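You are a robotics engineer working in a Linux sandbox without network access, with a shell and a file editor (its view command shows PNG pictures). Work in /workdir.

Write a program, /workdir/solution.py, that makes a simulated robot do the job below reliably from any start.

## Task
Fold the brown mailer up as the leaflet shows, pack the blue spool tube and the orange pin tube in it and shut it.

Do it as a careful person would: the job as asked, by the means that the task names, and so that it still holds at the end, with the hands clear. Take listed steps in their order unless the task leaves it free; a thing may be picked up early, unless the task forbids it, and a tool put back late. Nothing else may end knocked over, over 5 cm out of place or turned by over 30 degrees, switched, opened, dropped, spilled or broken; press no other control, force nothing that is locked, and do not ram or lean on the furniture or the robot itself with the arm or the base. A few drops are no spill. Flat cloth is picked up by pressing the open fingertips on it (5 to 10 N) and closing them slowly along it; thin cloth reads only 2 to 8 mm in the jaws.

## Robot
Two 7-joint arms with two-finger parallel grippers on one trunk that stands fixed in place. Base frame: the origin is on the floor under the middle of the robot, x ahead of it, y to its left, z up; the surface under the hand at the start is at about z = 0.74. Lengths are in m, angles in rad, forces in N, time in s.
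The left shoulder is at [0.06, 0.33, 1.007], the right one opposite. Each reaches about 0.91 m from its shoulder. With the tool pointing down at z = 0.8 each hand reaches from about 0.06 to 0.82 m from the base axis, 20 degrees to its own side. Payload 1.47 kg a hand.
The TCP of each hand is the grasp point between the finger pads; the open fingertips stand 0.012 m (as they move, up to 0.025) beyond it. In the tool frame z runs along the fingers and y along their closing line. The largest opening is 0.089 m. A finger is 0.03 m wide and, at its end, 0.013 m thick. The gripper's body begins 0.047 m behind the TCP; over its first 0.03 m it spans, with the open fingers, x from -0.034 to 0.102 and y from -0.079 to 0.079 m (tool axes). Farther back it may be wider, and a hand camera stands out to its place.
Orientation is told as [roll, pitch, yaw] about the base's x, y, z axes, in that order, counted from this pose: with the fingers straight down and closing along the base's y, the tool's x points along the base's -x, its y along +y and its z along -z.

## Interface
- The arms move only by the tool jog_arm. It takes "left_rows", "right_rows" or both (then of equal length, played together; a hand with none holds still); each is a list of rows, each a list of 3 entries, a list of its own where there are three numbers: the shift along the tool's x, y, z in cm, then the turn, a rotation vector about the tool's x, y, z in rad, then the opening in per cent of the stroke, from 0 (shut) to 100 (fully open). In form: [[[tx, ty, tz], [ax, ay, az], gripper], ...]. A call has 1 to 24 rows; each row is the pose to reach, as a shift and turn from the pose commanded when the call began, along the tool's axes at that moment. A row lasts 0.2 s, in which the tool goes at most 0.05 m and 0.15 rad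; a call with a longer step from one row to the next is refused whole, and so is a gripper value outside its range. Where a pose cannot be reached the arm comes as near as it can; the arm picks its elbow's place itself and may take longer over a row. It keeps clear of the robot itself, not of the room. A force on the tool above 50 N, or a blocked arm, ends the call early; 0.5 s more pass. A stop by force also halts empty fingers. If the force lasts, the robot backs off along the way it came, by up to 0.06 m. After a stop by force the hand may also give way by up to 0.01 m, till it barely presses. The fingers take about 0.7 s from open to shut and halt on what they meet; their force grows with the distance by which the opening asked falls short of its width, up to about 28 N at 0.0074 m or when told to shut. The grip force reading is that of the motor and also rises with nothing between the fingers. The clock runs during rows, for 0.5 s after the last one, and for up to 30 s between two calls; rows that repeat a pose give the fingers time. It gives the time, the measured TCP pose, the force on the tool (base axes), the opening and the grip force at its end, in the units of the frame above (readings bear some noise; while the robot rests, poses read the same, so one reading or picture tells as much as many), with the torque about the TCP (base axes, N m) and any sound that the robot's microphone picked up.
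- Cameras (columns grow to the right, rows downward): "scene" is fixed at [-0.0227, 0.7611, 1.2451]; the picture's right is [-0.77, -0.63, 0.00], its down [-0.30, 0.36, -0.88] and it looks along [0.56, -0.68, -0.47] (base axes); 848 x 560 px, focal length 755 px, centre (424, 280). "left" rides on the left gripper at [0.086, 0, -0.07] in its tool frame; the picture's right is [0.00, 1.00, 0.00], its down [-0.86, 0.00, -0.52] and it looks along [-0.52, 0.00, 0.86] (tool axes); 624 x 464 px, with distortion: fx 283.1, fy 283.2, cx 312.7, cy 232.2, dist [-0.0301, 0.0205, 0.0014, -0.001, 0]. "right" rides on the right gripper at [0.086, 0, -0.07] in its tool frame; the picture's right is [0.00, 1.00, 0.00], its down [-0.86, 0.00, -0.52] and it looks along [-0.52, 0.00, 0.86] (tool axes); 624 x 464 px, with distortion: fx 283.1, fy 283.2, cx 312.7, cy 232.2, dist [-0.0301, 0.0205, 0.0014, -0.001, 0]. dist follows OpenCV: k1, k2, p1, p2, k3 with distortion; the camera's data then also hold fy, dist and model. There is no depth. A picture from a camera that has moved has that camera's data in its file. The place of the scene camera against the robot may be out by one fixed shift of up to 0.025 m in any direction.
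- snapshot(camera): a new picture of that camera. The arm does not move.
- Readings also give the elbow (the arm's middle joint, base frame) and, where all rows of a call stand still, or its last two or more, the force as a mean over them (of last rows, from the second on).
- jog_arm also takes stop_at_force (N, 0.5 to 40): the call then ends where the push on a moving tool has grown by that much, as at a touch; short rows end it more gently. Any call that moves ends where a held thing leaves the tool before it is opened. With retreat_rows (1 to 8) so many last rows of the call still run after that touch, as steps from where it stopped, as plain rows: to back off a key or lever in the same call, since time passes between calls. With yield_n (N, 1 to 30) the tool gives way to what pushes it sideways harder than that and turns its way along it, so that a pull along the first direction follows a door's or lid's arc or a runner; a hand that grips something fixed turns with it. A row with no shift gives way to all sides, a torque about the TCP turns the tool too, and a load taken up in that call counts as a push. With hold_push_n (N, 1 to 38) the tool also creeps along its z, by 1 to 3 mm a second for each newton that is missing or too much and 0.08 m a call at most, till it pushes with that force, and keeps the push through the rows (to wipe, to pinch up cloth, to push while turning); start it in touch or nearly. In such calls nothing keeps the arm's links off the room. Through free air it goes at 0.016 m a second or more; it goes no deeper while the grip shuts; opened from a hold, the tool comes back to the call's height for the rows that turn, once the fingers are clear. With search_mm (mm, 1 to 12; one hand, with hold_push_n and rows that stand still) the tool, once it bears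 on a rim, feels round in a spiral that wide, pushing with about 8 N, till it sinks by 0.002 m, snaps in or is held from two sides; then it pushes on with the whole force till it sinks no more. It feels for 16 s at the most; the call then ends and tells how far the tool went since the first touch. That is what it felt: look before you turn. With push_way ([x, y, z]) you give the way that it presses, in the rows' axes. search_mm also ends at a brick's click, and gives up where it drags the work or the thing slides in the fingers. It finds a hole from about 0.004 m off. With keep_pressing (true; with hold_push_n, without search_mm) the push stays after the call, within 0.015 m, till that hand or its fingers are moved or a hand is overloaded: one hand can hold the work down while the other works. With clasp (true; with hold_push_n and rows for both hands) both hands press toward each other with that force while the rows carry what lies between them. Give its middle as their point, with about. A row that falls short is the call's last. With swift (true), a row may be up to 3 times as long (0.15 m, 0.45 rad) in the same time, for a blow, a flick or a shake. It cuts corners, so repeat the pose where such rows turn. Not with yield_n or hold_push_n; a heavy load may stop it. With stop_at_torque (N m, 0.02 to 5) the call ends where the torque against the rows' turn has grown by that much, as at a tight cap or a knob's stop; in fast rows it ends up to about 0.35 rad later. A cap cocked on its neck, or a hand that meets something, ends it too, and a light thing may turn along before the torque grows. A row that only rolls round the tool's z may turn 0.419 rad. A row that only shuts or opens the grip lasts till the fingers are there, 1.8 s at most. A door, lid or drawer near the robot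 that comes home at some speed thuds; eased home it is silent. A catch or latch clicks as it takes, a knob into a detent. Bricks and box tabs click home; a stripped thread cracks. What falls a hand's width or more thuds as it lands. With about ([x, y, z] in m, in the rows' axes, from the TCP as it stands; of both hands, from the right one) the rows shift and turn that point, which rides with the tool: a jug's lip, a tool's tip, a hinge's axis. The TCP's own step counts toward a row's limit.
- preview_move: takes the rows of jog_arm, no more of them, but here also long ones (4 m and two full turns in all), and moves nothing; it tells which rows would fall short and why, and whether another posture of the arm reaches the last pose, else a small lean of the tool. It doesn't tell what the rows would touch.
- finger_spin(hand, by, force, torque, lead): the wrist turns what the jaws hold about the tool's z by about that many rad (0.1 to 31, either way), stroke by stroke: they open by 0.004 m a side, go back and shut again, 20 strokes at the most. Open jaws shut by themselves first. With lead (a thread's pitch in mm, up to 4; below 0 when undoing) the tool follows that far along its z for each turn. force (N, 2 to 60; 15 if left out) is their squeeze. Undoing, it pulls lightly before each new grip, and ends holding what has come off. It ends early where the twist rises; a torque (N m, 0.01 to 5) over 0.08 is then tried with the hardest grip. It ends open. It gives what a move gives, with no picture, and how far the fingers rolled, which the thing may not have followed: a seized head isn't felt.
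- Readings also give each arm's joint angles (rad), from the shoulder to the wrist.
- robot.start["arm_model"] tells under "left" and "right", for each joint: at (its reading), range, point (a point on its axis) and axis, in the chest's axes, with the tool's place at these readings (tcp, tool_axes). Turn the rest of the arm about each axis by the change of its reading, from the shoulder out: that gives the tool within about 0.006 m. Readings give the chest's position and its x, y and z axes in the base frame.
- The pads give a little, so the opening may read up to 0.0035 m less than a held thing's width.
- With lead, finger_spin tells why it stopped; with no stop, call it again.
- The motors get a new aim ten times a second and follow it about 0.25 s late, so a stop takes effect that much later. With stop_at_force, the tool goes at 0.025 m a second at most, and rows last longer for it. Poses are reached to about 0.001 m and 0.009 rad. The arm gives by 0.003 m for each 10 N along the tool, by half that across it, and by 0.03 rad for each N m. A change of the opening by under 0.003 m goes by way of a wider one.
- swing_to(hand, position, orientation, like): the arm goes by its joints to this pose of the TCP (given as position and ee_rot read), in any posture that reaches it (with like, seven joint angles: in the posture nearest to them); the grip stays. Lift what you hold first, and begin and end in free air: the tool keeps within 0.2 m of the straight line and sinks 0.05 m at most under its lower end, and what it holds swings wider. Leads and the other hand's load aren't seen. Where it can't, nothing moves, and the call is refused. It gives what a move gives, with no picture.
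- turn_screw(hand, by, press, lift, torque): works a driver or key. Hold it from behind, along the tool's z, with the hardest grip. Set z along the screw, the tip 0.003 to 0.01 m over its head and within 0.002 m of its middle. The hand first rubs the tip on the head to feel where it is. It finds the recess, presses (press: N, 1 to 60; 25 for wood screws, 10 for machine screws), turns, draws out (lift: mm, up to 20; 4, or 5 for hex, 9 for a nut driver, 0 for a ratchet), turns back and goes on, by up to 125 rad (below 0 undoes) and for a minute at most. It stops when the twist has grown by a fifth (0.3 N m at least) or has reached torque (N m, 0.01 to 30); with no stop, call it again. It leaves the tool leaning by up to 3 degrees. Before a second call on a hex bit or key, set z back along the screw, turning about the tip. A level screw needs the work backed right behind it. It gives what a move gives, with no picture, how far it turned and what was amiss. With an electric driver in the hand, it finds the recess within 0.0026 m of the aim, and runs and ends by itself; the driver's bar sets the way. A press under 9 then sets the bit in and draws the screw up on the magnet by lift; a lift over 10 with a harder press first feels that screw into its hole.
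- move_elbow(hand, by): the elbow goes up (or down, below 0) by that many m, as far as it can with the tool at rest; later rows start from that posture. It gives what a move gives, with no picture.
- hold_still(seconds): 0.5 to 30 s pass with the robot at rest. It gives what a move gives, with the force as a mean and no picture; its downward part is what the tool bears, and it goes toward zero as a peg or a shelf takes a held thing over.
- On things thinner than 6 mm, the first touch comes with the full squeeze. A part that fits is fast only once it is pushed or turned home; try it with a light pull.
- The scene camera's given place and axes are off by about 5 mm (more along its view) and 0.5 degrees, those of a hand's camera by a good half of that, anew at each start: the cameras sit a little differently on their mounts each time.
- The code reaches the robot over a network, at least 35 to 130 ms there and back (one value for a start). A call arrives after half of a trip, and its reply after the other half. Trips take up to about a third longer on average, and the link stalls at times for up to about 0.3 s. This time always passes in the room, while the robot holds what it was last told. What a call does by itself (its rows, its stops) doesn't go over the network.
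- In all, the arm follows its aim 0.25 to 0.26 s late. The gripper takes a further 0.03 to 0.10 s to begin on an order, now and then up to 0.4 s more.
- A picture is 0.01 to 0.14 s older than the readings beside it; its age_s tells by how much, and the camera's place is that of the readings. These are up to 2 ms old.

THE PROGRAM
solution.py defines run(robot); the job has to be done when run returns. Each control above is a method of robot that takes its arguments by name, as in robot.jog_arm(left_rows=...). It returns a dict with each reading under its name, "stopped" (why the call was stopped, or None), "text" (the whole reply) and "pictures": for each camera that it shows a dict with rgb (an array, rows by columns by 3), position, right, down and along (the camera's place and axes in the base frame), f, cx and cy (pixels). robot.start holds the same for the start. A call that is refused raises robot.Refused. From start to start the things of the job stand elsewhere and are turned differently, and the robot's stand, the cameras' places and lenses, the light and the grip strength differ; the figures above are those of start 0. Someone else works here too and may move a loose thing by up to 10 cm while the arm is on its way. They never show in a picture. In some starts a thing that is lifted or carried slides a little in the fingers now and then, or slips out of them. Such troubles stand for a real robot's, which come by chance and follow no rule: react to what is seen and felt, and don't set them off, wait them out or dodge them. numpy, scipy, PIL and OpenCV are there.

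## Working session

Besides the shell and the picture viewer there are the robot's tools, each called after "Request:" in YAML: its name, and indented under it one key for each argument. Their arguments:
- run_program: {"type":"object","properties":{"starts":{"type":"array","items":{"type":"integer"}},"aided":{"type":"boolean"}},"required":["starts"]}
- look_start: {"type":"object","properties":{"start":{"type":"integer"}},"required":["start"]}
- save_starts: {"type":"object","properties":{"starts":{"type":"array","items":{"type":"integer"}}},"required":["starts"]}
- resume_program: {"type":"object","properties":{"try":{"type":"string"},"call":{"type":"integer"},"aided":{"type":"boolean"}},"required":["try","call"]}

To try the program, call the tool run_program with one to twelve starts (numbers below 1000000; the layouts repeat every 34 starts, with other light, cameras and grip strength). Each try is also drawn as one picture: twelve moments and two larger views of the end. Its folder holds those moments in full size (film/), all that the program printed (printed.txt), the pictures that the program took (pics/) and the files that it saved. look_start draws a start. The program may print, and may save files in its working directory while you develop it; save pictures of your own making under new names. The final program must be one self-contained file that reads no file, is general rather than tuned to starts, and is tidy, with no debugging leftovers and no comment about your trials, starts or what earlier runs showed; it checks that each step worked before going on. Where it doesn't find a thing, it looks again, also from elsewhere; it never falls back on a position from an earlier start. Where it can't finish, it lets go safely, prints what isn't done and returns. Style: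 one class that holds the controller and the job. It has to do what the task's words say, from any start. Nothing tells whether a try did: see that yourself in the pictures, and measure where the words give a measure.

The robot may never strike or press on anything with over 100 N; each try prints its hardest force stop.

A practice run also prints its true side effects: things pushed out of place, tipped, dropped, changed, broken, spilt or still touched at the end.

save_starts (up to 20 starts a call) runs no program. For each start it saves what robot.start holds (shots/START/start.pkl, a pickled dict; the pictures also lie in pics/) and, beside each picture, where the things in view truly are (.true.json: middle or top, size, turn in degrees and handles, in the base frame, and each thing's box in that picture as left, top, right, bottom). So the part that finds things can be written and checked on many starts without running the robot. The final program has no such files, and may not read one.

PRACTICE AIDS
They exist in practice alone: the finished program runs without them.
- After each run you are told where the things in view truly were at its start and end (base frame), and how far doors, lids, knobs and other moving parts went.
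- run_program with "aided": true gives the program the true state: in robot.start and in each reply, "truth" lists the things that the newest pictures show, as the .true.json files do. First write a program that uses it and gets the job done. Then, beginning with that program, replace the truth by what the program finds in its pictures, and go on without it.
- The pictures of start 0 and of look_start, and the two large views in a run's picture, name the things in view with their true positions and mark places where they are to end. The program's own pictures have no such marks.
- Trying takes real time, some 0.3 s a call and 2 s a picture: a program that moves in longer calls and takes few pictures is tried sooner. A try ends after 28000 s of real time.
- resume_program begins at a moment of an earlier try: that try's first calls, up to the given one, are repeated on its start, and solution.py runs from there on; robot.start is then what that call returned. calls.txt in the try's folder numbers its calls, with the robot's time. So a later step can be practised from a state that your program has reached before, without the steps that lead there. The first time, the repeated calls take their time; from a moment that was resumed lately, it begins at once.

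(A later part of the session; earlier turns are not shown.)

Request:
run_program:
  starts: [0,22,34,56,68,90,102,124]
  aided: true

```text
start 0: the program ran to its end; ended at 219 s after 140 calls; force stops 0; side effects: none; picture: runs/076_start0/film.png
truly, at the start (base frame, m): brown mailer middle [0.44, 0.126, 0.742], turned -102.0 degrees; blue spool tube middle [0.382, 0.394, 0.753], turned 134.0 degrees; brown mailer inside top [0.444, 0.125, 0.743], turned -102.0 degrees; orange pin tube middle [0.481, -0.125, 0.753], turned 177.0 degrees; brown mailer left inner wall middle [0.478, 0.305, 0.742], turned to 0.1 degrees (shut 90.0, open 0.0); brown mailer left wall top middle [0.471, 0.273, 0.742], turned to -0.2 degrees (shut 90.0, open 0.0); brown mailer right inner wall middle [0.403, -0.053, 0.742], turned to 0.1 degrees (shut 90.0, open 0.0); brown mailer left outer wall middle [0.464, 0.241, 0.742], turned to -0.4 degrees (shut 90.0, open 0.0); brown mailer right wall top middle [0.409, -0.022, 0.742], turned to 0.1 degrees (shut 90.0, open 0.0); brown mailer right back ear middle [0.496, 0.004, 0.742], turned to 0.8 degrees (shut 90.0, open 0.0); brown mailer right outer wall middle [0.416, 0.01, 0.741], turned to 0.4 degrees (shut 90.0, open 0.0); brown mailer left front ear middle [0.384, 0.247, 0.742], turned to -0.0 degrees (shut 90.0, open 0.0); brown mailer left back ear middle [0.54, 0.215, 0.742], turned to -0.0 degrees (shut 90.0, open 0.0); brown mailer right lid wing middle [0.577, -0.004, 0.742], turned to 0.5 degrees (shut 90.0, open 0.0); brown mailer right front ear middle [0.34, 0.037, 0.742], turned to 0.6 degrees (shut 90.0, open 0.0); brown mailer back wall middle [0.52, 0.109, 0.742], turned to -0.0 degrees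 (shut 90.0, open 0.0)
truly, at the end (base frame, m): brown mailer middle [0.465, 0.097, 0.741], turned -95.0 degrees; blue spool tube middle [0.432, 0.425, 0.753], turned -178.0 degrees; brown mailer inside top [0.469, 0.096, 0.743], turned -95.0 degrees; orange pin tube middle [0.66, -0.24, 0.753], turned 180.0 degrees; brown mailer left wall top middle [0.478, 0.247, 0.742], turned to -0.1 degrees (shut 90.0, open 0.0); brown mailer right wall top middle [0.452, -0.053, 0.742], turned to -0.0 degrees (shut 90.0, open 0.0); brown mailer left inner wall middle [0.481, 0.279, 0.742], turned to 0.1 degrees (shut 90.0, open 0.0); brown mailer left outer wall middle [0.476, 0.214, 0.742], turned to 0.0 degrees (shut 90.0, open 0.0); brown mailer right outer wall middle [0.455, -0.021, 0.742], turned to 0.1 degrees (shut 90.0, open 0.0); brown mailer right inner wall middle [0.449, -0.085, 0.742], turned to 0.1 degrees (shut 90.0, open 0.0); brown mailer right back ear middle [0.535, -0.017, 0.743], turned to 0.5 degrees (shut 90.0, open 0.0); brown mailer left back ear middle [0.554, 0.197, 0.743], turned to 0.2 degrees (shut 90.0, open 0.0); brown mailer left front ear middle [0.395, 0.211, 0.742], turned to 0.2 degrees (shut 90.0, open 0.0); brown mailer right front ear middle [0.376, -0.003, 0.742], turned to 0.3 degrees (shut 90.0, open 0.0); brown mailer right lid wing middle [0.616, -0.015, 0.75], turned to -1.5 degrees (shut 90.0, open 0.0); brown mailer left lid wing middle [0.633, 0.181, 0.75], turned to -0.5 degrees (shut 90.0, open 0.0)
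truly, parts that move: brown mailer left inner wall turns from 90 (shut) to 0 (open) degrees: 0.1 at the start, 0.1 to 0.3 on the way, 0.1 at the end; brown mailer left wall top turns from 90 (shut) to 0 (open) degrees: -0.2 at the start, -0.3 to 0.1 on the way, -0.1 at the end; brown mailer right inner wall turns from 90 (shut) to 0 (open) degrees: 0.1 at the start, 0 to 0.3 on the way, 0.1 at the end; brown mailer left outer wall turns from 90 (shut) to 0 (open) degrees: -0.4 at the start, -0.6 to 0.3 on the way, 0 at the end; brown mailer right wall top turns from 90 (shut) to 0 (open) degrees: 0.1 at the start, -0.1 to 0.1 on the way, -0 at the end; brown mailer right back ear turns from 90 (shut) to 0 (open) degrees: 0.8 at the start, 0.5 to 0.8 on the way, 0.5 at the end; brown mailer right outer wall turns from 90 (shut) to 0 (open) degrees: 0.4 at the start, -0.3 to 0.5 on the way, 0.1 at the end; brown mailer left front ear turns from 90 (shut) to 0 (open) degrees: -0 at the start, -0 to 0.2 on the way, 0.2 at the end
dev B 32.46390222526432

start 22: the program ran to its end; ended at 175 s after 106 calls; force stops 0; side effects: none; picture: runs/076_start22/film.png
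truly, at the start (base frame, m): brown mailer middle [0.474, 0.183, 0.742], turned -119.0 degrees; blue spool tube middle [0.413, 0.409, 0.753], turned -59.0 degrees; brown mailer inside top [0.477, 0.181, 0.744], turned -119.0 degrees; orange pin tube middle [0.483, -0.335, 0.753], turned -20.0 degrees; brown mailer right back ear middle [0.491, 0.051, 0.742], turned to 0.9 degrees (shut 90.0, open 0.0); brown mailer right lid wing middle [0.566, 0.019, 0.742], turned to 0.6 degrees (shut 90.0, open 0.0); brown mailer right inner wall middle [0.385, 0.023, 0.742], turned to 0.1 degrees (shut 90.0, open 0.0); brown mailer right wall top middle [0.4, 0.051, 0.742], turned to 0.1 degrees (shut 90.0, open 0.0); brown mailer right outer wall middle [0.416, 0.08, 0.742], turned to 0.7 degrees (shut 90.0, open 0.0); brown mailer back wall middle [0.545, 0.144, 0.742], turned to -0.0 degrees (shut 90.0, open 0.0); brown mailer lid middle [0.614, 0.105, 0.743], turned to 0.2 degrees (shut 90.0, open 0.0); brown mailer right front ear middle [0.352, 0.128, 0.742], turned to 0.8 degrees (shut 90.0, open 0.0); brown mailer tuck flap middle [0.68, 0.069, 0.744], turned to 1.7 degrees (shut 90.0, open 0.0); brown mailer front wall middle [0.403, 0.222, 0.742], turned to -0.0 degrees (shut 90.0, open 0.0); leaflet middle [0.782, 0.045, 0.873], turned -101.0 degrees; brown mailer left front ear middle [0.456, 0.316, 0.743], turned to -0.0 degrees (shut 90.0, open 0.0)
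truly, at the end (base frame, m): brown mailer middle [0.498, 0.114, 0.742], turned -102.0 degrees; blue spool tube middle [0.478, 0.444, 0.753], turned 1.0 degrees; brown mailer inside top [0.502, 0.113, 0.743], turned -102.0 degrees; orange pin tube middle [0.482, -0.346, 0.753], turned 0.0 degrees; brown mailer left wall top middle [0.529, 0.261, 0.742], turned to -0.1 degrees (shut 90.0, open 0.0); brown mailer right wall top middle [0.466, -0.034, 0.742], turned to -0.1 degrees (shut 90.0, open 0.0); brown mailer right outer wall middle [0.473, -0.001, 0.742], turned to 0.1 degrees (shut 90.0, open 0.0); brown mailer left outer wall middle [0.522, 0.229, 0.742], turned to 0.0 degrees (shut 90.0, open 0.0); brown mailer left inner wall middle [0.536, 0.293, 0.742], turned to 0.2 degrees (shut 90.0, open 0.0); brown mailer right inner wall middle [0.459, -0.065, 0.742], turned to 0.2 degrees (shut 90.0, open 0.0); brown mailer left front ear middle [0.442, 0.236, 0.742], turned to 0.1 degrees (shut 90.0, open 0.0); brown mailer right back ear middle [0.553, -0.008, 0.742], turned to 0.6 degrees (shut 90.0, open 0.0); brown mailer right front ear middle [0.397, 0.026, 0.742], turned to 0.4 degrees (shut 90.0, open 0.0); brown mailer left back ear middle [0.598, 0.202, 0.742], turned to -0.0 degrees (shut 90.0, open 0.0); brown mailer right lid wing middle [0.634, -0.016, 0.743], turned to -1.1 degrees (shut 90.0, open 0.0); brown mailer back wall middle [0.577, 0.097, 0.742], turned to 0.4 degrees (shut 90.0, open 0.0)
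truly, parts that move: brown mailer right back ear turns from 90 (shut) to 0 (open) degrees: 0.9 at the start, 0.6 to 1.2 on the way, 0.6 at the end; brown mailer right lid wing turns from 90 (shut) to 0 (open) degrees: 0.6 at the start, -2.7 to 1 on the way, -1.1 at the end; brown mailer right inner wall turns from 90 (shut) to 0 (open) degrees: 0.1 at the start, 0 to 0.2 on the way, 0.2 at the end; brown mailer right wall top turns from 90 (shut) to 0 (open) degrees: 0.1 at the start, -0.1 to 0.2 on the way, -0.1 at the end; brown mailer right outer wall turns from 90 (shut) to 0 (open) degrees: 0.7 at the start, -0.4 to 0.9 on the way, 0.1 at the end; brown mailer back wall turns from 90 (shut) to 0 (open) degrees: -0 at the start, -0.1 to 0.4 on the way, 0.4 at the end; brown mailer lid turns from 90 (shut) to 0 (open) degrees: 0.2 at the start, -0.8 to 1 on the way, 0.7 at the end; brown mailer right front ear turns from 90 (shut) to 0 (open) degrees: 0.8 at the start, 0.4 to 0.9 on the way, 0.4 at the end
dev C 46.85229157548018

start 34: the program ran to its end; ended at 248 s after 251 calls; force stops 1, the hardest at 50 N; side effects: none; picture: runs/076_start34/film.png
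truly, at the start (base frame, m): brown mailer middle [0.441, 0.125, 0.742], turned -102.0 degrees; blue spool tube middle [0.382, 0.394, 0.753], turned 134.0 degrees; brown mailer inside top [0.445, 0.124, 0.743], turned -102.0 degrees; orange pin tube middle [0.481, -0.125, 0.753], turned 177.0 degrees; brown mailer right back ear middle [0.498, 0.003, 0.742], turned to 0.7 degrees (shut 90.0, open 0.0); brown mailer right wall top middle [0.411, -0.023, 0.742], turned to 0.1 degrees (shut 90.0, open 0.0); brown mailer right outer wall middle [0.418, 0.009, 0.742], turned to 0.3 degrees (shut 90.0, open 0.0); brown mailer right inner wall middle [0.405, -0.055, 0.742], turned to 0.1 degrees (shut 90.0, open 0.0); brown mailer right lid wing middle [0.579, -0.004, 0.742], turned to 0.5 degrees (shut 90.0, open 0.0); brown mailer right front ear middle [0.342, 0.035, 0.742], turned to 0.7 degrees (shut 90.0, open 0.0); brown mailer back wall middle [0.521, 0.108, 0.742], turned to -0.0 degrees (shut 90.0, open 0.0); brown mailer left inner wall middle [0.478, 0.304, 0.742], turned to 0.1 degrees (shut 90.0, open 0.0); brown mailer lid middle [0.598, 0.092, 0.742], turned to 0.7 degrees (shut 90.0, open 0.0); brown mailer front wall middle [0.362, 0.141, 0.742], turned to 0.1 degrees (shut 90.0, open 0.0); brown mailer left wall top middle [0.471, 0.272, 0.742], turned to -0.2 degrees (shut 90.0, open 0.0); leaflet middle [0.764, 0.031, 0.873], turned -94.0 degrees
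truly, at the end (base frame, m): brown mailer middle [0.465, 0.11, 0.742], turned -97.0 degrees; blue spool tube middle [0.432, 0.423, 0.753], turned -180.0 degrees; brown mailer inside top [0.469, 0.11, 0.743], turned -97.0 degrees; orange pin tube middle [0.658, -0.24, 0.753], turned 180.0 degrees; brown mailer left wall top middle [0.483, 0.26, 0.742], turned to -0.1 degrees (shut 90.0, open 0.0); brown mailer left inner wall middle [0.486, 0.292, 0.742], turned to 0.2 degrees (shut 90.0, open 0.0); brown mailer right wall top middle [0.448, -0.04, 0.741], turned to -0.1 degrees (shut 90.0, open 0.0); brown mailer right outer wall middle [0.452, -0.007, 0.741], turned to -0.1 degrees (shut 90.0, open 0.0); brown mailer left outer wall middle [0.479, 0.228, 0.742], turned to 0.1 degrees (shut 90.0, open 0.0); brown mailer right inner wall middle [0.444, -0.071, 0.741], turned to 0.2 degrees (shut 90.0, open 0.0); brown mailer right back ear middle [0.532, -0.006, 0.742], turned to 0.7 degrees (shut 90.0, open 0.0); brown mailer left front ear middle [0.399, 0.226, 0.742], turned to 0.1 degrees (shut 90.0, open 0.0); brown mailer left back ear middle [0.557, 0.208, 0.742], turned to 0.3 degrees (shut 90.0, open 0.0); brown mailer right front ear middle [0.374, 0.013, 0.742], turned to 0.5 degrees (shut 90.0, open 0.0); brown mailer right lid wing middle [0.614, -0.006, 0.743], turned to -0.1 degrees (shut 90.0, open 0.0); brown mailer back wall middle [0.546, 0.101, 0.742], turned to 0.3 degrees (shut 90.0, open 0.0)
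truly, parts that move: brown mailer right back ear turns from 90 (shut) to 0 (open) degrees: 0.7 at the start, 0.3 to 1.1 on the way, 0.7 at the end; brown mailer right wall top turns from 90 (shut) to 0 (open) degrees: 0.1 at the start, -0.1 to 0.2 on the way, -0.1 at the end; brown mailer right outer wall turns from 90 (shut) to 0 (open) degrees: 0.3 at the start, -0.3 to 0.9 on the way, -0.1 at the end; brown mailer right inner wall turns from 90 (shut) to 0 (open) degrees: 0.1 at the start, 0 to 0.3 on the way, 0.2 at the end; brown mailer right lid wing turns from 90 (shut) to 0 (open) degrees: 0.5 at the start, -2.6 to 10.1 on the way, -0.1 at the end; brown mailer right front ear turns from 90 (shut) to 0 (open) degrees: 0.7 at the start, 0.4 to 0.7 on the way, 0.5 at the end; brown mailer back wall turns from 90 (shut) to 0 (open) degrees: -0 at the start, -0.3 to 0.5 on the way, 0.3 at the end; brown mailer left inner wall turns from 90 (shut) to 0 (open) degrees: 0.1 at the start, 0 to 0.3 on the way, 0.2 at the end
dev C 46.24977251222981

start 56: the program ran to its end; ended at 212 s after 191 calls; force stops 1, the hardest at 50 N; side effects: none; picture: runs/076_start56/film.png
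truly, at the start (base frame, m): brown mailer middle [0.474, 0.183, 0.742], turned -119.0 degrees; blue spool tube middle [0.413, 0.409, 0.753], turned -59.0 degrees; brown mailer inside top [0.477, 0.181, 0.744], turned -119.0 degrees; orange pin tube middle [0.483, -0.335, 0.753], turned -20.0 degrees; brown mailer right inner wall middle [0.385, 0.024, 0.742], turned to 0.1 degrees (shut 90.0, open 0.0); brown mailer right back ear middle [0.491, 0.051, 0.742], turned to 0.9 degrees (shut 90.0, open 0.0); brown mailer left front ear middle [0.456, 0.316, 0.744], turned to -0.0 degrees (shut 90.0, open 0.0); brown mailer right wall top middle [0.4, 0.051, 0.742], turned to 0.1 degrees (shut 90.0, open 0.0); brown mailer right lid wing middle [0.566, 0.019, 0.742], turned to 0.6 degrees (shut 90.0, open 0.0); brown mailer left inner wall middle [0.562, 0.343, 0.743], turned to -0.0 degrees (shut 90.0, open 0.0); brown mailer left wall top middle [0.547, 0.315, 0.743], turned to -0.2 degrees (shut 90.0, open 0.0); brown mailer right outer wall middle [0.416, 0.08, 0.742], turned to 0.7 degrees (shut 90.0, open 0.0); brown mailer left outer wall middle [0.531, 0.287, 0.743], turned to -0.5 degrees (shut 90.0, open 0.0); brown mailer right front ear middle [0.352, 0.128, 0.742], turned to 0.8 degrees (shut 90.0, open 0.0); brown mailer front wall middle [0.403, 0.223, 0.742], turned to -0.0 degrees (shut 90.0, open 0.0); brown mailer back wall middle [0.545, 0.144, 0.742], turned to -0.0 degrees (shut 90.0, open 0.0)
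truly, at the end (base frame, m): brown mailer middle [0.486, 0.134, 0.741], turned -104.0 degrees; blue spool tube middle [0.479, 0.439, 0.753], turned 0.0 degrees; brown mailer inside top [0.49, 0.133, 0.743], turned -104.0 degrees; orange pin tube middle [0.478, -0.345, 0.753], turned 0.0 degrees; brown mailer right wall top middle [0.449, -0.012, 0.741], turned to -0.1 degrees (shut 90.0, open 0.0); brown mailer left outer wall middle [0.515, 0.249, 0.741], turned to -0.1 degrees (shut 90.0, open 0.0); brown mailer right inner wall middle [0.441, -0.043, 0.741], turned to 0.2 degrees (shut 90.0, open 0.0); brown mailer left wall top middle [0.523, 0.28, 0.741], turned to -0.1 degrees (shut 90.0, open 0.0); brown mailer left front ear middle [0.435, 0.258, 0.742], turned to 0.1 degrees (shut 90.0, open 0.0); brown mailer right outer wall middle [0.457, 0.02, 0.741], turned to 0.1 degrees (shut 90.0, open 0.0); brown mailer left inner wall middle [0.531, 0.311, 0.741], turned to 0.2 degrees (shut 90.0, open 0.0); brown mailer right back ear middle [0.537, 0.01, 0.742], turned to 0.5 degrees (shut 90.0, open 0.0); brown mailer left back ear middle [0.589, 0.219, 0.742], turned to 0.3 degrees (shut 90.0, open 0.0); brown mailer right front ear middle [0.382, 0.05, 0.742], turned to 0.4 degrees (shut 90.0, open 0.0); brown mailer right lid wing middle [0.618, -0.001, 0.743], turned to -0.6 degrees (shut 90.0, open 0.0); brown mailer front wall middle [0.408, 0.154, 0.741], turned to 0.1 degrees (shut 90.0, open 0.0)
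truly, parts that move: brown mailer right inner wall turns from 90 (shut) to 0 (open) degrees: 0.1 at the start, 0 to 0.3 on the way, 0.2 at the end; brown mailer right back ear turns from 90 (shut) to 0 (open) degrees: 0.9 at the start, 0.3 to 1.1 on the way, 0.5 at the end; brown mailer left front ear turns from 90 (shut) to 0 (open) degrees: -0 at the start, -0 to 0.1 on the way, 0.1 at the end; brown mailer right wall top turns from 90 (shut) to 0 (open) degrees: 0.1 at the start, -0.1 to 0.2 on the way, -0.1 at the end; brown mailer right lid wing turns from 90 (shut) to 0 (open) degrees: 0.6 at the start, -2.7 to 9.4 on the way, -0.6 at the end; brown mailer left inner wall turns from 90 (shut) to 0 (open) degrees: -0 at the start, -0 to 0.3 on the way, 0.2 at the end; brown mailer left wall top turns from 90 (shut) to 0 (open) degrees: -0.2 at the start, -0.3 to 0.1 on the way, -0.1 at the end; brown mailer right outer wall turns from 90 (shut) to 0 (open) degrees: 0.7 at the start, -0.4 to 0.9 on the way, 0.1 at the end
dev C 47.03978387874094

start 68: the program ran to its end; ended at 190 s after 151 calls; force stops 1, the hardest at 50 N; side effects: none; picture: runs/076_start68/film.png
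truly, at the start (base frame, m): brown mailer middle [0.441, 0.125, 0.742], turned -102.0 degrees; blue spool tube middle [0.382, 0.394, 0.753], turned 134.0 degrees; brown mailer inside top [0.445, 0.124, 0.743], turned -102.0 degrees; orange pin tube middle [0.481, -0.125, 0.753], turned 177.0 degrees; brown mailer right inner wall middle [0.404, -0.054, 0.742], turned to 0.1 degrees (shut 90.0, open 0.0); brown mailer right wall top middle [0.411, -0.023, 0.742], turned to 0.1 degrees (shut 90.0, open 0.0); brown mailer right back ear middle [0.497, 0.004, 0.742], turned to 0.7 degrees (shut 90.0, open 0.0); brown mailer right outer wall middle [0.417, 0.01, 0.742], turned to 0.3 degrees (shut 90.0, open 0.0); brown mailer right lid wing middle [0.579, -0.004, 0.742], turned to 0.4 degrees (shut 90.0, open 0.0); brown mailer right front ear middle [0.342, 0.036, 0.742], turned to 0.7 degrees (shut 90.0, open 0.0); brown mailer back wall middle [0.521, 0.109, 0.742], turned to -0.0 degrees (shut 90.0, open 0.0); brown mailer left inner wall middle [0.479, 0.304, 0.742], turned to 0.1 degrees (shut 90.0, open 0.0); brown mailer lid middle [0.599, 0.092, 0.742], turned to 0.7 degrees (shut 90.0, open 0.0); brown mailer left wall top middle [0.472, 0.273, 0.742], turned to -0.2 degrees (shut 90.0, open 0.0); brown mailer left outer wall middle [0.465, 0.241, 0.742], turned to -0.5 degrees (shut 90.0, open 0.0); brown mailer front wall middle [0.362, 0.142, 0.742], turned to 0.1 degrees (shut 90.0, open 0.0)
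truly, at the end (base frame, m): brown mailer middle [0.462, 0.084, 0.742], turned -91.0 degrees; blue spool tube middle [0.428, 0.424, 0.753], turned -180.0 degrees; brown mailer inside top [0.466, 0.084, 0.743], turned -91.0 degrees; orange pin tube middle [0.658, -0.24, 0.753], turned 180.0 degrees; brown mailer left wall top middle [0.465, 0.235, 0.741], turned to -0.1 degrees (shut 90.0, open 0.0); brown mailer left outer wall middle [0.464, 0.202, 0.742], turned to -0.0 degrees (shut 90.0, open 0.0); brown mailer right wall top middle [0.459, -0.066, 0.742], turned to -0.0 degrees (shut 90.0, open 0.0); brown mailer right inner wall middle [0.459, -0.098, 0.742], turned to 0.2 degrees (shut 90.0, open 0.0); brown mailer left inner wall middle [0.465, 0.267, 0.741], turned to 0.1 degrees (shut 90.0, open 0.0); brown mailer right outer wall middle [0.46, -0.034, 0.742], turned to 0.0 degrees (shut 90.0, open 0.0); brown mailer left back ear middle [0.544, 0.19, 0.742], turned to 0.8 degrees (shut 90.0, open 0.0); brown mailer right back ear middle [0.54, -0.024, 0.742], turned to 0.2 degrees (shut 90.0, open 0.0); brown mailer left front ear middle [0.384, 0.193, 0.742], turned to 0.6 degrees (shut 90.0, open 0.0); brown mailer right front ear middle [0.38, -0.022, 0.742], turned to 0.1 degrees (shut 90.0, open 0.0); brown mailer left lid wing middle [0.624, 0.18, 0.743], turned to 0.5 degrees (shut 90.0, open 0.0); brown mailer right lid wing middle [0.621, -0.017, 0.742], turned to -1.1 degrees (shut 90.0, open 0.0)
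truly, parts that move: brown mailer right inner wall turns from 90 (shut) to 0 (open) degrees: 0.1 at the start, 0 to 0.3 on the way, 0.2 at the end; brown mailer right wall top turns from 90 (shut) to 0 (open) degrees: 0.1 at the start, -0.2 to 0.1 on the way, -0 at the end; brown mailer right back ear turns from 90 (shut) to 0 (open) degrees: 0.7 at the start, 0.2 to 0.8 on the way, 0.2 at the end; brown mailer right outer wall turns from 90 (shut) to 0 (open) degrees: 0.3 at the start, -0.6 to 0.5 on the way, 0 at the end; brown mailer right lid wing turns from 90 (shut) to 0 (open) degrees: 0.4 at the start, -3.1 to 9.1 on the way, -1.1 at the end; brown mailer right front ear turns from 90 (shut) to 0 (open) degrees: 0.7 at the start, 0.1 to 0.7 on the way, 0.1 at the end; brown mailer back wall turns from 90 (shut) to 0 (open) degrees: -0 at the start, -0.3 to 0.5 on the way, 0.1 at the end; brown mailer left inner wall turns from 90 (shut) to 0 (open) degrees: 0.1 at the start, 0.1 to 0.3 on the way, 0.1 at the end
dev D 46.66635941871298

start 90: the program ran to its end; ended at 184 s after 159 calls; force stops 1, the hardest at 50 N; side effects: none; picture: runs/076_start90/film.png
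truly, at the start (base frame, m): brown mailer middle [0.474, 0.183, 0.742], turned -119.0 degrees; blue spool tube middle [0.413, 0.409, 0.753], turned -59.0 degrees; brown mailer inside top [0.477, 0.181, 0.744], turned -119.0 degrees; orange pin tube middle [0.483, -0.335, 0.753], turned -20.0 degrees; brown mailer right inner wall middle [0.385, 0.024, 0.742], turned to 0.1 degrees (shut 90.0, open 0.0); brown mailer right back ear middle [0.491, 0.051, 0.742], turned to 0.9 degrees (shut 90.0, open 0.0); brown mailer right wall top middle [0.4, 0.052, 0.741], turned to 0.1 degrees (shut 90.0, open 0.0); brown mailer right lid wing middle [0.566, 0.019, 0.742], turned to 0.6 degrees (shut 90.0, open 0.0); brown mailer left front ear middle [0.456, 0.316, 0.744], turned to -0.0 degrees (shut 90.0, open 0.0); brown mailer front wall middle [0.403, 0.223, 0.742], turned to -0.0 degrees (shut 90.0, open 0.0); brown mailer right outer wall middle [0.416, 0.08, 0.741], turned to 0.6 degrees (shut 90.0, open 0.0); brown mailer left outer wall middle [0.531, 0.287, 0.743], turned to -0.5 degrees (shut 90.0, open 0.0); brown mailer left wall top middle [0.547, 0.315, 0.743], turned to -0.2 degrees (shut 90.0, open 0.0); brown mailer right front ear middle [0.352, 0.128, 0.742], turned to 0.8 degrees (shut 90.0, open 0.0); brown mailer left inner wall middle [0.562, 0.343, 0.743], turned to -0.0 degrees (shut 90.0, open 0.0); brown mailer back wall middle [0.545, 0.144, 0.742], turned to -0.0 degrees (shut 90.0, open 0.0)
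truly, at the end (base frame, m): brown mailer middle [0.478, 0.111, 0.742], turned -100.0 degrees; blue spool tube middle [0.477, 0.445, 0.753], turned 0.0 degrees; brown mailer inside top [0.482, 0.111, 0.743], turned -100.0 degrees; orange pin tube middle [0.484, -0.346, 0.753], turned -1.0 degrees; brown mailer left wall top middle [0.503, 0.26, 0.742], turned to -0.0 degrees (shut 90.0, open 0.0); brown mailer right wall top middle [0.452, -0.037, 0.742], turned to -0.0 degrees (shut 90.0, open 0.0); brown mailer left outer wall middle [0.498, 0.228, 0.742], turned to 0.2 degrees (shut 90.0, open 0.0); brown mailer right inner wall middle [0.447, -0.069, 0.742], turned to 0.2 degrees (shut 90.0, open 0.0); brown mailer left inner wall middle [0.509, 0.291, 0.742], turned to 0.2 degrees (shut 90.0, open 0.0); brown mailer right outer wall middle [0.458, -0.005, 0.742], turned to 0.2 degrees (shut 90.0, open 0.0); brown mailer left front ear middle [0.417, 0.231, 0.742], turned to 0.6 degrees (shut 90.0, open 0.0); brown mailer right back ear middle [0.538, -0.008, 0.742], turned to 0.3 degrees (shut 90.0, open 0.0); brown mailer left back ear middle [0.574, 0.204, 0.742], turned to 0.8 degrees (shut 90.0, open 0.0); brown mailer right front ear middle [0.381, 0.019, 0.742], turned to 0.1 degrees (shut 90.0, open 0.0); brown mailer right lid wing middle [0.619, -0.013, 0.742], turned to -1.1 degrees (shut 90.0, open 0.0); brown mailer front wall middle [0.398, 0.125, 0.742], turned to 0.3 degrees (shut 90.0, open 0.0)
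truly, parts that move: brown mailer right inner wall turns from 90 (shut) to 0 (open) degrees: 0.1 at the start, 0 to 0.3 on the way, 0.2 at the end; brown mailer right back ear turns from 90 (shut) to 0 (open) degrees: 0.9 at the start, 0.2 to 1.1 on the way, 0.3 at the end; brown mailer right wall top turns from 90 (shut) to 0 (open) degrees: 0.1 at the start, -0.3 to 0.2 on the way, -0 at the end; brown mailer right lid wing turns from 90 (shut) to 0 (open) degrees: 0.6 at the start, -2.6 to 9.7 on the way, -1.1 at the end; brown mailer left front ear turns from 90 (shut) to 0 (open) degrees: -0 at the start, -0 to 0.6 on the way, 0.6 at the end; brown mailer front wall turns from 90 (shut) to 0 (open) degrees: -0 at the start, -0 to 0.3 on the way, 0.3 at the end; brown mailer right outer wall turns from 90 (shut) to 0 (open) degrees: 0.6 at the start, -0.7 to 0.9 on the way, 0.2 at the end; brown mailer left outer wall turns from 90 (shut) to 0 (open) degrees: -0.5 at the start, -0.6 to 0.5 on the way, 0.2 at the end
dev D 46.65078077365213

start 102: the program ran to its end; ended at 206 s after 207 calls; force stops 0; side effects: none; picture: runs/076_start102/film.png
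truly, at the start (base frame, m): brown mailer middle [0.441, 0.125, 0.742], turned -102.0 degrees; blue spool tube middle [0.382, 0.394, 0.753], turned 134.0 degrees; brown mailer inside top [0.445, 0.124, 0.743], turned -102.0 degrees; orange pin tube middle [0.481, -0.125, 0.753], turned 177.0 degrees; brown mailer right inner wall middle [0.405, -0.055, 0.741], turned to 0.1 degrees (shut 90.0, open 0.0); brown mailer left inner wall middle [0.478, 0.304, 0.742], turned to 0.1 degrees (shut 90.0, open 0.0); brown mailer right wall top middle [0.411, -0.023, 0.741], turned to 0.1 degrees (shut 90.0, open 0.0); brown mailer left wall top middle [0.471, 0.272, 0.742], turned to -0.2 degrees (shut 90.0, open 0.0); brown mailer right outer wall middle [0.418, 0.009, 0.741], turned to 0.4 degrees (shut 90.0, open 0.0); brown mailer left front ear middle [0.385, 0.246, 0.742], turned to -0.0 degrees (shut 90.0, open 0.0); brown mailer right front ear middle [0.342, 0.035, 0.741], turned to 0.6 degrees (shut 90.0, open 0.0); brown mailer left outer wall middle [0.465, 0.24, 0.742], turned to -0.5 degrees (shut 90.0, open 0.0); brown mailer right back ear middle [0.498, 0.003, 0.742], turned to 0.8 degrees (shut 90.0, open 0.0); brown mailer left back ear middle [0.541, 0.214, 0.742], turned to -0.0 degrees (shut 90.0, open 0.0); brown mailer right lid wing middle [0.579, -0.004, 0.742], turned to 0.5 degrees (shut 90.0, open 0.0); brown mailer front wall middle [0.362, 0.141, 0.742], turned to 0.1 degrees (shut 90.0, open 0.0)
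truly, at the end (base frame, m): brown mailer middle [0.465, 0.108, 0.742], turned -97.0 degrees; blue spool tube middle [0.429, 0.425, 0.753], turned 180.0 degrees; brown mailer inside top [0.469, 0.107, 0.743], turned -97.0 degrees; orange pin tube middle [0.662, -0.24, 0.753], turned -180.0 degrees; brown mailer left wall top middle [0.483, 0.257, 0.742], turned to -0.1 degrees (shut 90.0, open 0.0); brown mailer left inner wall middle [0.486, 0.289, 0.742], turned to 0.2 degrees (shut 90.0, open 0.0); brown mailer right wall top middle [0.448, -0.042, 0.742], turned to -0.1 degrees (shut 90.0, open 0.0); brown mailer left outer wall middle [0.479, 0.225, 0.742], turned to 0.0 degrees (shut 90.0, open 0.0); brown mailer right outer wall middle [0.452, -0.01, 0.742], turned to -0.0 degrees (shut 90.0, open 0.0); brown mailer right inner wall middle [0.445, -0.074, 0.742], turned to 0.2 degrees (shut 90.0, open 0.0); brown mailer right back ear middle [0.532, -0.008, 0.742], turned to 0.7 degrees (shut 90.0, open 0.0); brown mailer left front ear middle [0.399, 0.223, 0.742], turned to 0.1 degrees (shut 90.0, open 0.0); brown mailer left back ear middle [0.557, 0.205, 0.742], turned to 0.2 degrees (shut 90.0, open 0.0); brown mailer right front ear middle [0.374, 0.01, 0.742], turned to 0.5 degrees (shut 90.0, open 0.0); brown mailer right lid wing middle [0.614, -0.009, 0.743], turned to -0.1 degrees (shut 90.0, open 0.0); brown mailer back wall middle [0.546, 0.098, 0.742], turned to 0.3 degrees (shut 90.0, open 0.0)
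truly, parts that move: brown mailer right inner wall turns from 90 (shut) to 0 (open) degrees: 0.1 at the start, -0 to 0.3 on the way, 0.2 at the end; brown mailer left inner wall turns from 90 (shut) to 0 (open) degrees: 0.1 at the start, 0 to 0.3 on the way, 0.2 at the end; brown mailer right wall top turns from 90 (shut) to 0 (open) degrees: 0.1 at the start, -0.1 to 0.4 on the way, -0.1 at the end; brown mailer left wall top turns from 90 (shut) to 0 (open) degrees: -0.2 at the start, -0.3 to 0.3 on the way, -0.1 at the end; brown mailer right outer wall turns from 90 (shut) to 0 (open) degrees: 0.4 at the start, -0.4 to 0.6 on the way, -0 at the end; brown mailer left front ear turns from 90 (shut) to 0 (open) degrees: -0 at the start, -0 to 0.1 on the way, 0.1 at the end; brown mailer right front ear turns from 90 (shut) to 0 (open) degrees: 0.6 at the start, 0.4 to 0.6 on the way, 0.5 at the end; brown mailer left outer wall turns from 90 (shut) to 0 (open) degrees: -0.5 at the start, -0.7 to 0.7 on the way, 0 at the end
dev C 46.23240599424633

start 124: the program ran to its end; ended at 203 s after 168 calls; force stops 0; side effects: none; picture: runs/076_start124/film.png
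truly, at the start (base frame, m): brown mailer middle [0.474, 0.183, 0.742], turned -119.0 degrees; blue spool tube middle [0.413, 0.409, 0.753], turned -59.0 degrees; brown mailer inside top [0.477, 0.181, 0.744], turned -119.0 degrees; orange pin tube middle [0.483, -0.335, 0.753], turned -20.0 degrees; brown mailer right inner wall middle [0.385, 0.023, 0.741], turned to 0.1 degrees (shut 90.0, open 0.0); brown mailer right back ear middle [0.491, 0.051, 0.742], turned to 0.9 degrees (shut 90.0, open 0.0); brown mailer right wall top middle [0.4, 0.051, 0.741], turned to 0.1 degrees (shut 90.0, open 0.0); brown mailer right lid wing middle [0.566, 0.019, 0.742], turned to 0.7 degrees (shut 90.0, open 0.0); brown mailer right outer wall middle [0.416, 0.08, 0.741], turned to 0.5 degrees (shut 90.0, open 0.0); brown mailer front wall middle [0.403, 0.223, 0.742], turned to -0.0 degrees (shut 90.0, open 0.0); brown mailer left front ear middle [0.456, 0.316, 0.743], turned to -0.0 degrees (shut 90.0, open 0.0); brown mailer right front ear middle [0.352, 0.128, 0.741], turned to 0.8 degrees (shut 90.0, open 0.0); brown mailer back wall middle [0.545, 0.144, 0.742], turned to -0.0 degrees (shut 90.0, open 0.0); brown mailer lid middle [0.614, 0.106, 0.742], turned to 0.2 degrees (shut 90.0, open 0.0); brown mailer left outer wall middle [0.531, 0.287, 0.743], turned to -0.5 degrees (shut 90.0, open 0.0); brown mailer left wall top middle [0.547, 0.315, 0.743], turned to -0.2 degrees (shut 90.0, open 0.0)
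truly, at the end (base frame, m): brown mailer middle [0.413, 0.136, 0.742], turned -103.0 degrees; blue spool tube middle [0.479, 0.445, 0.753], turned 0.0 degrees; brown mailer inside top [0.416, 0.135, 0.743], turned -103.0 degrees; orange pin tube middle [0.482, -0.344, 0.753], turned 0.0 degrees; brown mailer left wall top middle [0.445, 0.284, 0.742], turned to 0.0 degrees (shut 90.0, open 0.0); brown mailer right back ear middle [0.467, 0.014, 0.742], turned to 0.4 degrees (shut 90.0, open 0.0); brown mailer left outer wall middle [0.438, 0.251, 0.742], turned to 0.0 degrees (shut 90.0, open 0.0); brown mailer left inner wall middle [0.452, 0.315, 0.742], turned to 0.0 degrees (shut 90.0, open 0.0); brown mailer left back ear middle [0.514, 0.224, 0.742], turned to 0.2 degrees (shut 90.0, open 0.0); brown mailer right lid wing middle [0.548, 0.005, 0.742], turned to 0.5 degrees (shut 90.0, open 0.0); brown mailer right wall top middle [0.38, -0.011, 0.742], turned to 0.1 degrees (shut 90.0, open 0.0); brown mailer right outer wall middle [0.387, 0.021, 0.742], turned to 0.1 degrees (shut 90.0, open 0.0); brown mailer right inner wall middle [0.373, -0.042, 0.742], turned to 0.1 degrees (shut 90.0, open 0.0); brown mailer left front ear middle [0.358, 0.259, 0.742], turned to 0.3 degrees (shut 90.0, open 0.0); brown mailer left lid wing middle [0.591, 0.197, 0.742], turned to 1.0 degrees (shut 90.0, open 0.0); brown mailer back wall middle [0.492, 0.119, 0.742], turned to -0.0 degrees (shut 90.0, open 0.0)
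truly, parts that move: brown mailer right inner wall turns from 90 (shut) to 0 (open) degrees: 0.1 at the start, 0 to 0.3 on the way, 0.1 at the end; brown mailer right back ear turns from 90 (shut) to 0 (open) degrees: 0.9 at the start, 0.2 to 1.1 on the way, 0.4 at the end; brown mailer right wall top turns from 90 (shut) to 0 (open) degrees: 0.1 at the start, -0.1 to 0.3 on the way, 0.1 at the end; brown mailer right lid wing turns from 90 (shut) to 0 (open) degrees: 0.7 at the start, -2.6 to 9.7 on the way, 0.5 at the end; brown mailer right outer wall turns from 90 (shut) to 0 (open) degrees: 0.5 at the start, -0.3 to 0.9 on the way, 0.1 at the end; brown mailer front wall turns from 90 (shut) to 0 (open) degrees: -0 at the start, -0 to 0.3 on the way, 0.1 at the end; brown mailer left front ear turns from 90 (shut) to 0 (open) degrees: -0 at the start, -0 to 0.3 on the way, 0.3 at the end; brown mailer right front ear turns from 90 (shut) to 0 (open) degrees: 0.8 at the start, 0.4 to 0.9 on the way, 0.4 at the end
dev D -9.711844727519786
```

```bash
cd /workdir; for s in 0 22 124; do echo "-- $s"; grep "^t[0-9]\|VARIANT\|SETB" runs/076_start$s/log.txt | sed 's/  */ /g' | awk 'NR<6 || NR%2==0' | cut -c1-150 | head -24; done; for s in 34 56 68 90 102; do echo "-- $s"; grep "^t[0-9]" runs/076_start$s/log.txt | tail -5| sed 's/  */ /g' | cut -c1-150; done
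```

```text
-- 0
VARIANT B
t105 SUNK 45 tknan lidnan wnan/0 pz-740
t129 12.0 L(-32 777 -5) h0/-0 k0 fl 48 50 tk3 lid-1 w-2/-2 pz4 (5 4 12) T0.1 z0.8 a-30 (9 3 23) T0.5 z0.4 a-29
t134 17.0 L(-32 773 -5) h0/-0 k0 fl 46 46 tk2 lid-1 w-2/-2 pz4 (5 6 13) T0.3 z0.2 a-21 (4 -0 17) T0.2 z0.2 a-20
t139 22.0 L(-33 772 -5) h0/-0 k0 fl 41 41 tk1 lid1 w-1/1 pz3 (10 4 23) T0.1 z-0.1 a-13 (10 1 21) T0.0 z-0.1 a-13
t141 23.0 L(-33 772 -4) h0/-0 k0 fl 41 41 tk1 lid0 w-1/-1 pz3 (8 9 22) T0.1 z0.2 a-12 (10 4 22) T0.2 z-0.2 a-12
t143 25.0 L(-33 769 -4) h0/-0 k0 fl 40 38 tk1 lid1 w2/1 pz3 (6 13 26) T0.8 z0.0 a-11 (7 12 25) T0.7 z-0.2 a-11
t146 STOP 27.0 L(-34 767 -5) h0/1 k0 fl 37 37 tk1 lid1 w0/1 pz4 (1 1 1) T0.8 z0.8 a-10 (2 -2 4) T0.7 z1.2 a-10
-- 22
VARIANT C
t120 SUNK 46 tknan lidnan wnan/1 pz3
t174 SUNK 47 tknan lidnan wnan/-1 pz3
-- 124
VARIANT D
t117 SUNK 44 tknan lidnan wnan/1 pz-740
t140 12.0 L(-46 798 -12) h0/-0 k0 fl 51 49 tk2 lid-0 w-3/-2 pz4 (6 3 14) T0.1 z0.4 a-31 (6 6 15) T0.1 z0.5 a-27
t145 17.0 L(-46 794 -13) h0/-0 k0 fl 46 46 tk1 lid-0 w-2/-2 pz4 (4 6 16) T0.2 z0.3 a-21 (8 3 18) T0.1 z0.0 a-20
t150 22.0 L(-47 792 -12) h0/-0 k0 fl 41 41 tk1 lid1 w2/-1 pz3 (9 7 17) T0.2 z-0.2 a-11 (10 3 19) T0.0 z0.0 a-15
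t151 23.0 L(-48 792 -12) h0/-0 k0 fl 41 39 tk1 lid1 w-0/-1 pz3 (7 7 21) T0.4 z-0.1 a-10 (9 5 19) T0.5 z-0.2 a-14
t154 25.0 L(-48 789 -12) h0/-0 k0 fl 36 34 tk2 lid1 w-0/2 pz3 (5 8 21) T1.0 z0.1 a-9 (3 9 22) T0.7 z0.0 a-12
t156 27.0 L(-50 786 -13) h0/1 k0 fl 32 32 tk3 lid1 w7/8 pz3 (2 4 24) T1.0 z-0.0 a-7 (1 5 20) T1.6 z-0.3 a-10
t158 28.2 L(-50 785 -12) h0/2 k0 fl 28 28 tk3 lid1 w10/8 pz3 (1 1 24) T1.9 z-0.2 a-6 (3 4 27) T1.4 z-0.3 a-9
t160 29.1 L(-51 784 -12) h0/2 k0 fl 28 26 tk4 lid1 w8/9 pz3 (4 1 28) T1.3 z-0.2 a-5 (2 4 25) T1.5 z-0.4 a-8
t162 30.6 L(-50 786 -12) h0/-0 k0 fl 21 19 tk4 lid0 w8/6 pz2 (5 4 26) T1.0 z-0.2 a-3 (5 3 25) T1.3 z-0.0 a-6
t165 32.1 L(-49 788 -12) h0/-0 k0 fl 13 13 tk3 lid0 w4/3 pz2 (4 4 25) T1.1 z-0.1 a-1 (5 5 26) T1.0 z0.0 a-3
t167 33.6 L(-49 789 -12) h0/-0 k0 fl 9 9 tk3 lid-0 w3/0 pz2 (6 4 25) T1.1 z-0.1 a0 (7 5 24) T1.3 z-0.0 a-1
t169 35.3 L(-51 780 -12) h0/2 k0 fl 7 7 tk3 lid1 w3/6 pz3 (4 6 24) T1.3 z-0.2 a0 (3 10 17) T1.2 z-0.2 a-1
t171 37.0 L(-54 769 -12) h0/-0 k0 fl 4 4 tk2 lid0 w2/1 pz2 (2 6 16) T1.5 z-0.2 a2 (4 5 18) T1.1 z-0.1 a0
t173 38.2 L(-56 766 -13) h0/-0 k0 fl -4 -3 tk0 lid-0 w1/0 pz1 (3 6 18) T0.6 z0.0 a3 (3 5 15) T0.3 z0.0 a2
-- 34
t213 30.9 L(-41 762 -5) h0/2 k0 fl 29 29 tk3 lid1 w7/7 pz4 (4 0 24) T1.7 z-0.1 a-7 (4 -2 24) T2.3 z-0.2 a-7
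t215 30.4 L(-41 763 -5) h0/3 k1 fl 28 28 tk2 lid2 w9/7 pz6 (5 -3 25) T0.8 z-0.2 a-8 (5 -2 23) T1.1 z-0.2 a-7
t216 30.8 L(-41 761 -5) h0/1 k0 fl 30 30 tk3 lid1 w0/8 pz3 (4 4 18) T1.7 z-0.0 a-7 (5 2 23) T1.0 z-0.2 a-7
t217 STOP 30.6 L(-43 767 -6) h0/-0 k0 fl 50 37 tk2 lid0 w-2/-1 pz3 (1 -5 16) T0.2 z3.7 a-9 (-1 1 4) T0.1 z2.8 a-8
t248 SUNK 46 tknan lidnan wnan/-0 pz3
-- 56
t179 28.4 L(-52 781 -12) h0/1 k0 fl 29 29 tk4 lid1 w7/9 pz2 (4 2 22) T1.6 z0.1 a-6 (6 -0 25) T1.6 z-0.1 a-7
t180 28.3 L(-53 781 -12) h0/2 k0 fl 30 28 tk2 lid1 w8/9 pz4 (6 -1 28) T1.4 z-0.1 a-6 (3 3 24) T1.4 z-0.1 a-7
t181 28.4 L(-53 782 -12) h0/1 k0 fl 28 26 tk4 lid0 w5/8 pz3 (5 0 26) T1.2 z-0.1 a-6 (2 2 25) T1.7 z-0.2 a-7
t182 STOP 28.2 L(-55 782 -14) h0/-0 k0 fl 51 42 tk1 lid1 w-2/-1 pz4 (1 -2 6) T0.1 z4.0 a-8 (1 1 2) T0.1 z3.3 a-9
t211 SUNK 47 tknan lidnan wnan/-1 pz4
-- 68
t157 32.0 L(-34 769 -5) h0/3 k1 fl 10 12 tk3 lid1 w5/8 pz3 (5 1 27) T0.8 z0.0 a-1 (3 -0 25) T1.5 z-0.1 a-2
t158 32.7 L(-34 768 -5) h0/2 k0 fl 11 11 tk2 lid1 w3/8 pz3 (3 4 23) T1.1 z-0.2 a-1 (2 -0 25) T1.5 z-0.1 a-1
t160 33.4 L(-34 770 -5) h0/1 k0 fl 8 8 tk3 lid0 w2/4 pz2 (4 2 24) T1.5 z-0.1 a-0 (1 1 25) T1.9 z-0.3 a-1
t161 STOP 33.6 L(-36 769 -4) h0/-0 k0 fl 27 48 tk4 lid0 w0/-3 pz3 (2 -1 15) T1.0 z2.3 a0 (1 -0 6) T0.1 z3.8 a-1
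t190 SUNK 47 tknan lidnan w0/-1 pz3
-- 90
t152 32.8 L(-51 784 -13) h0/1 k0 fl 12 12 tk2 lid0 w5/5 pz3 (7 2 27) T1.3 z-0.1 a-1 (6 2 24) T1.9 z-0.2 a-3
t153 33.0 L(-51 784 -13) h0/-0 k0 fl 10 12 tk3 lid0 w1/4 pz2 (6 4 26) T1.4 z-0.1 a-0 (4 7 23) T1.6 z-0.3 a-2
t154 33.7 L(-51 785 -13) h0/1 k0 fl 8 10 tk3 lid0 w1/3 pz2 (6 8 21) T1.6 z-0.1 a0 (7 4 27) T1.3 z-0.2 a-1
t156 STOP 34.3 L(-53 780 -13) h0/1 k0 fl 29 50 tk4 lid1 w1/-2 pz3 (1 4 -5) T1.9 z3.8 a-2 (4 -1 13) T0.6 z2.9 a-2
t184 SUNK 47 tknan lidnan wnan/-1 pz3
-- 102
t173 30.3 L(-33 763 -5) h0/3 k1 fl 18 20 tk3 lid1 w7/7 pz4 (2 -1 24) T1.6 z-0.3 a-4 (6 -5 29) T1.4 z-0.2 a-4
t174 30.2 L(-32 763 -5) h0/3 k1 fl 20 20 tk3 lid2 w7/8 pz4 (2 -1 26) T1.1 z-0.3 a-4 (3 -1 23) T1.5 z-0.2 a-4
t175 30.1 L(-31 765 -6) h0/-0 k0 fl 49 36 tk2 lid1 w-2/-0 pz3 (2 -1 25) T1.6 z-0.3 a-4 (4 -1 24) T1.2 z-0.2 a-5
t176 30.1 L(-31 766 -6) h0/-0 k0 fl 49 36 tk2 lid1 w-2/-0 pz3 (0 -0 2) T0.1 z3.8 a-4 (-1 -2 5) T0.5 z3.1 a-5
t205 SUNK 46 tknan lidnan wnan/-0 pz3
```

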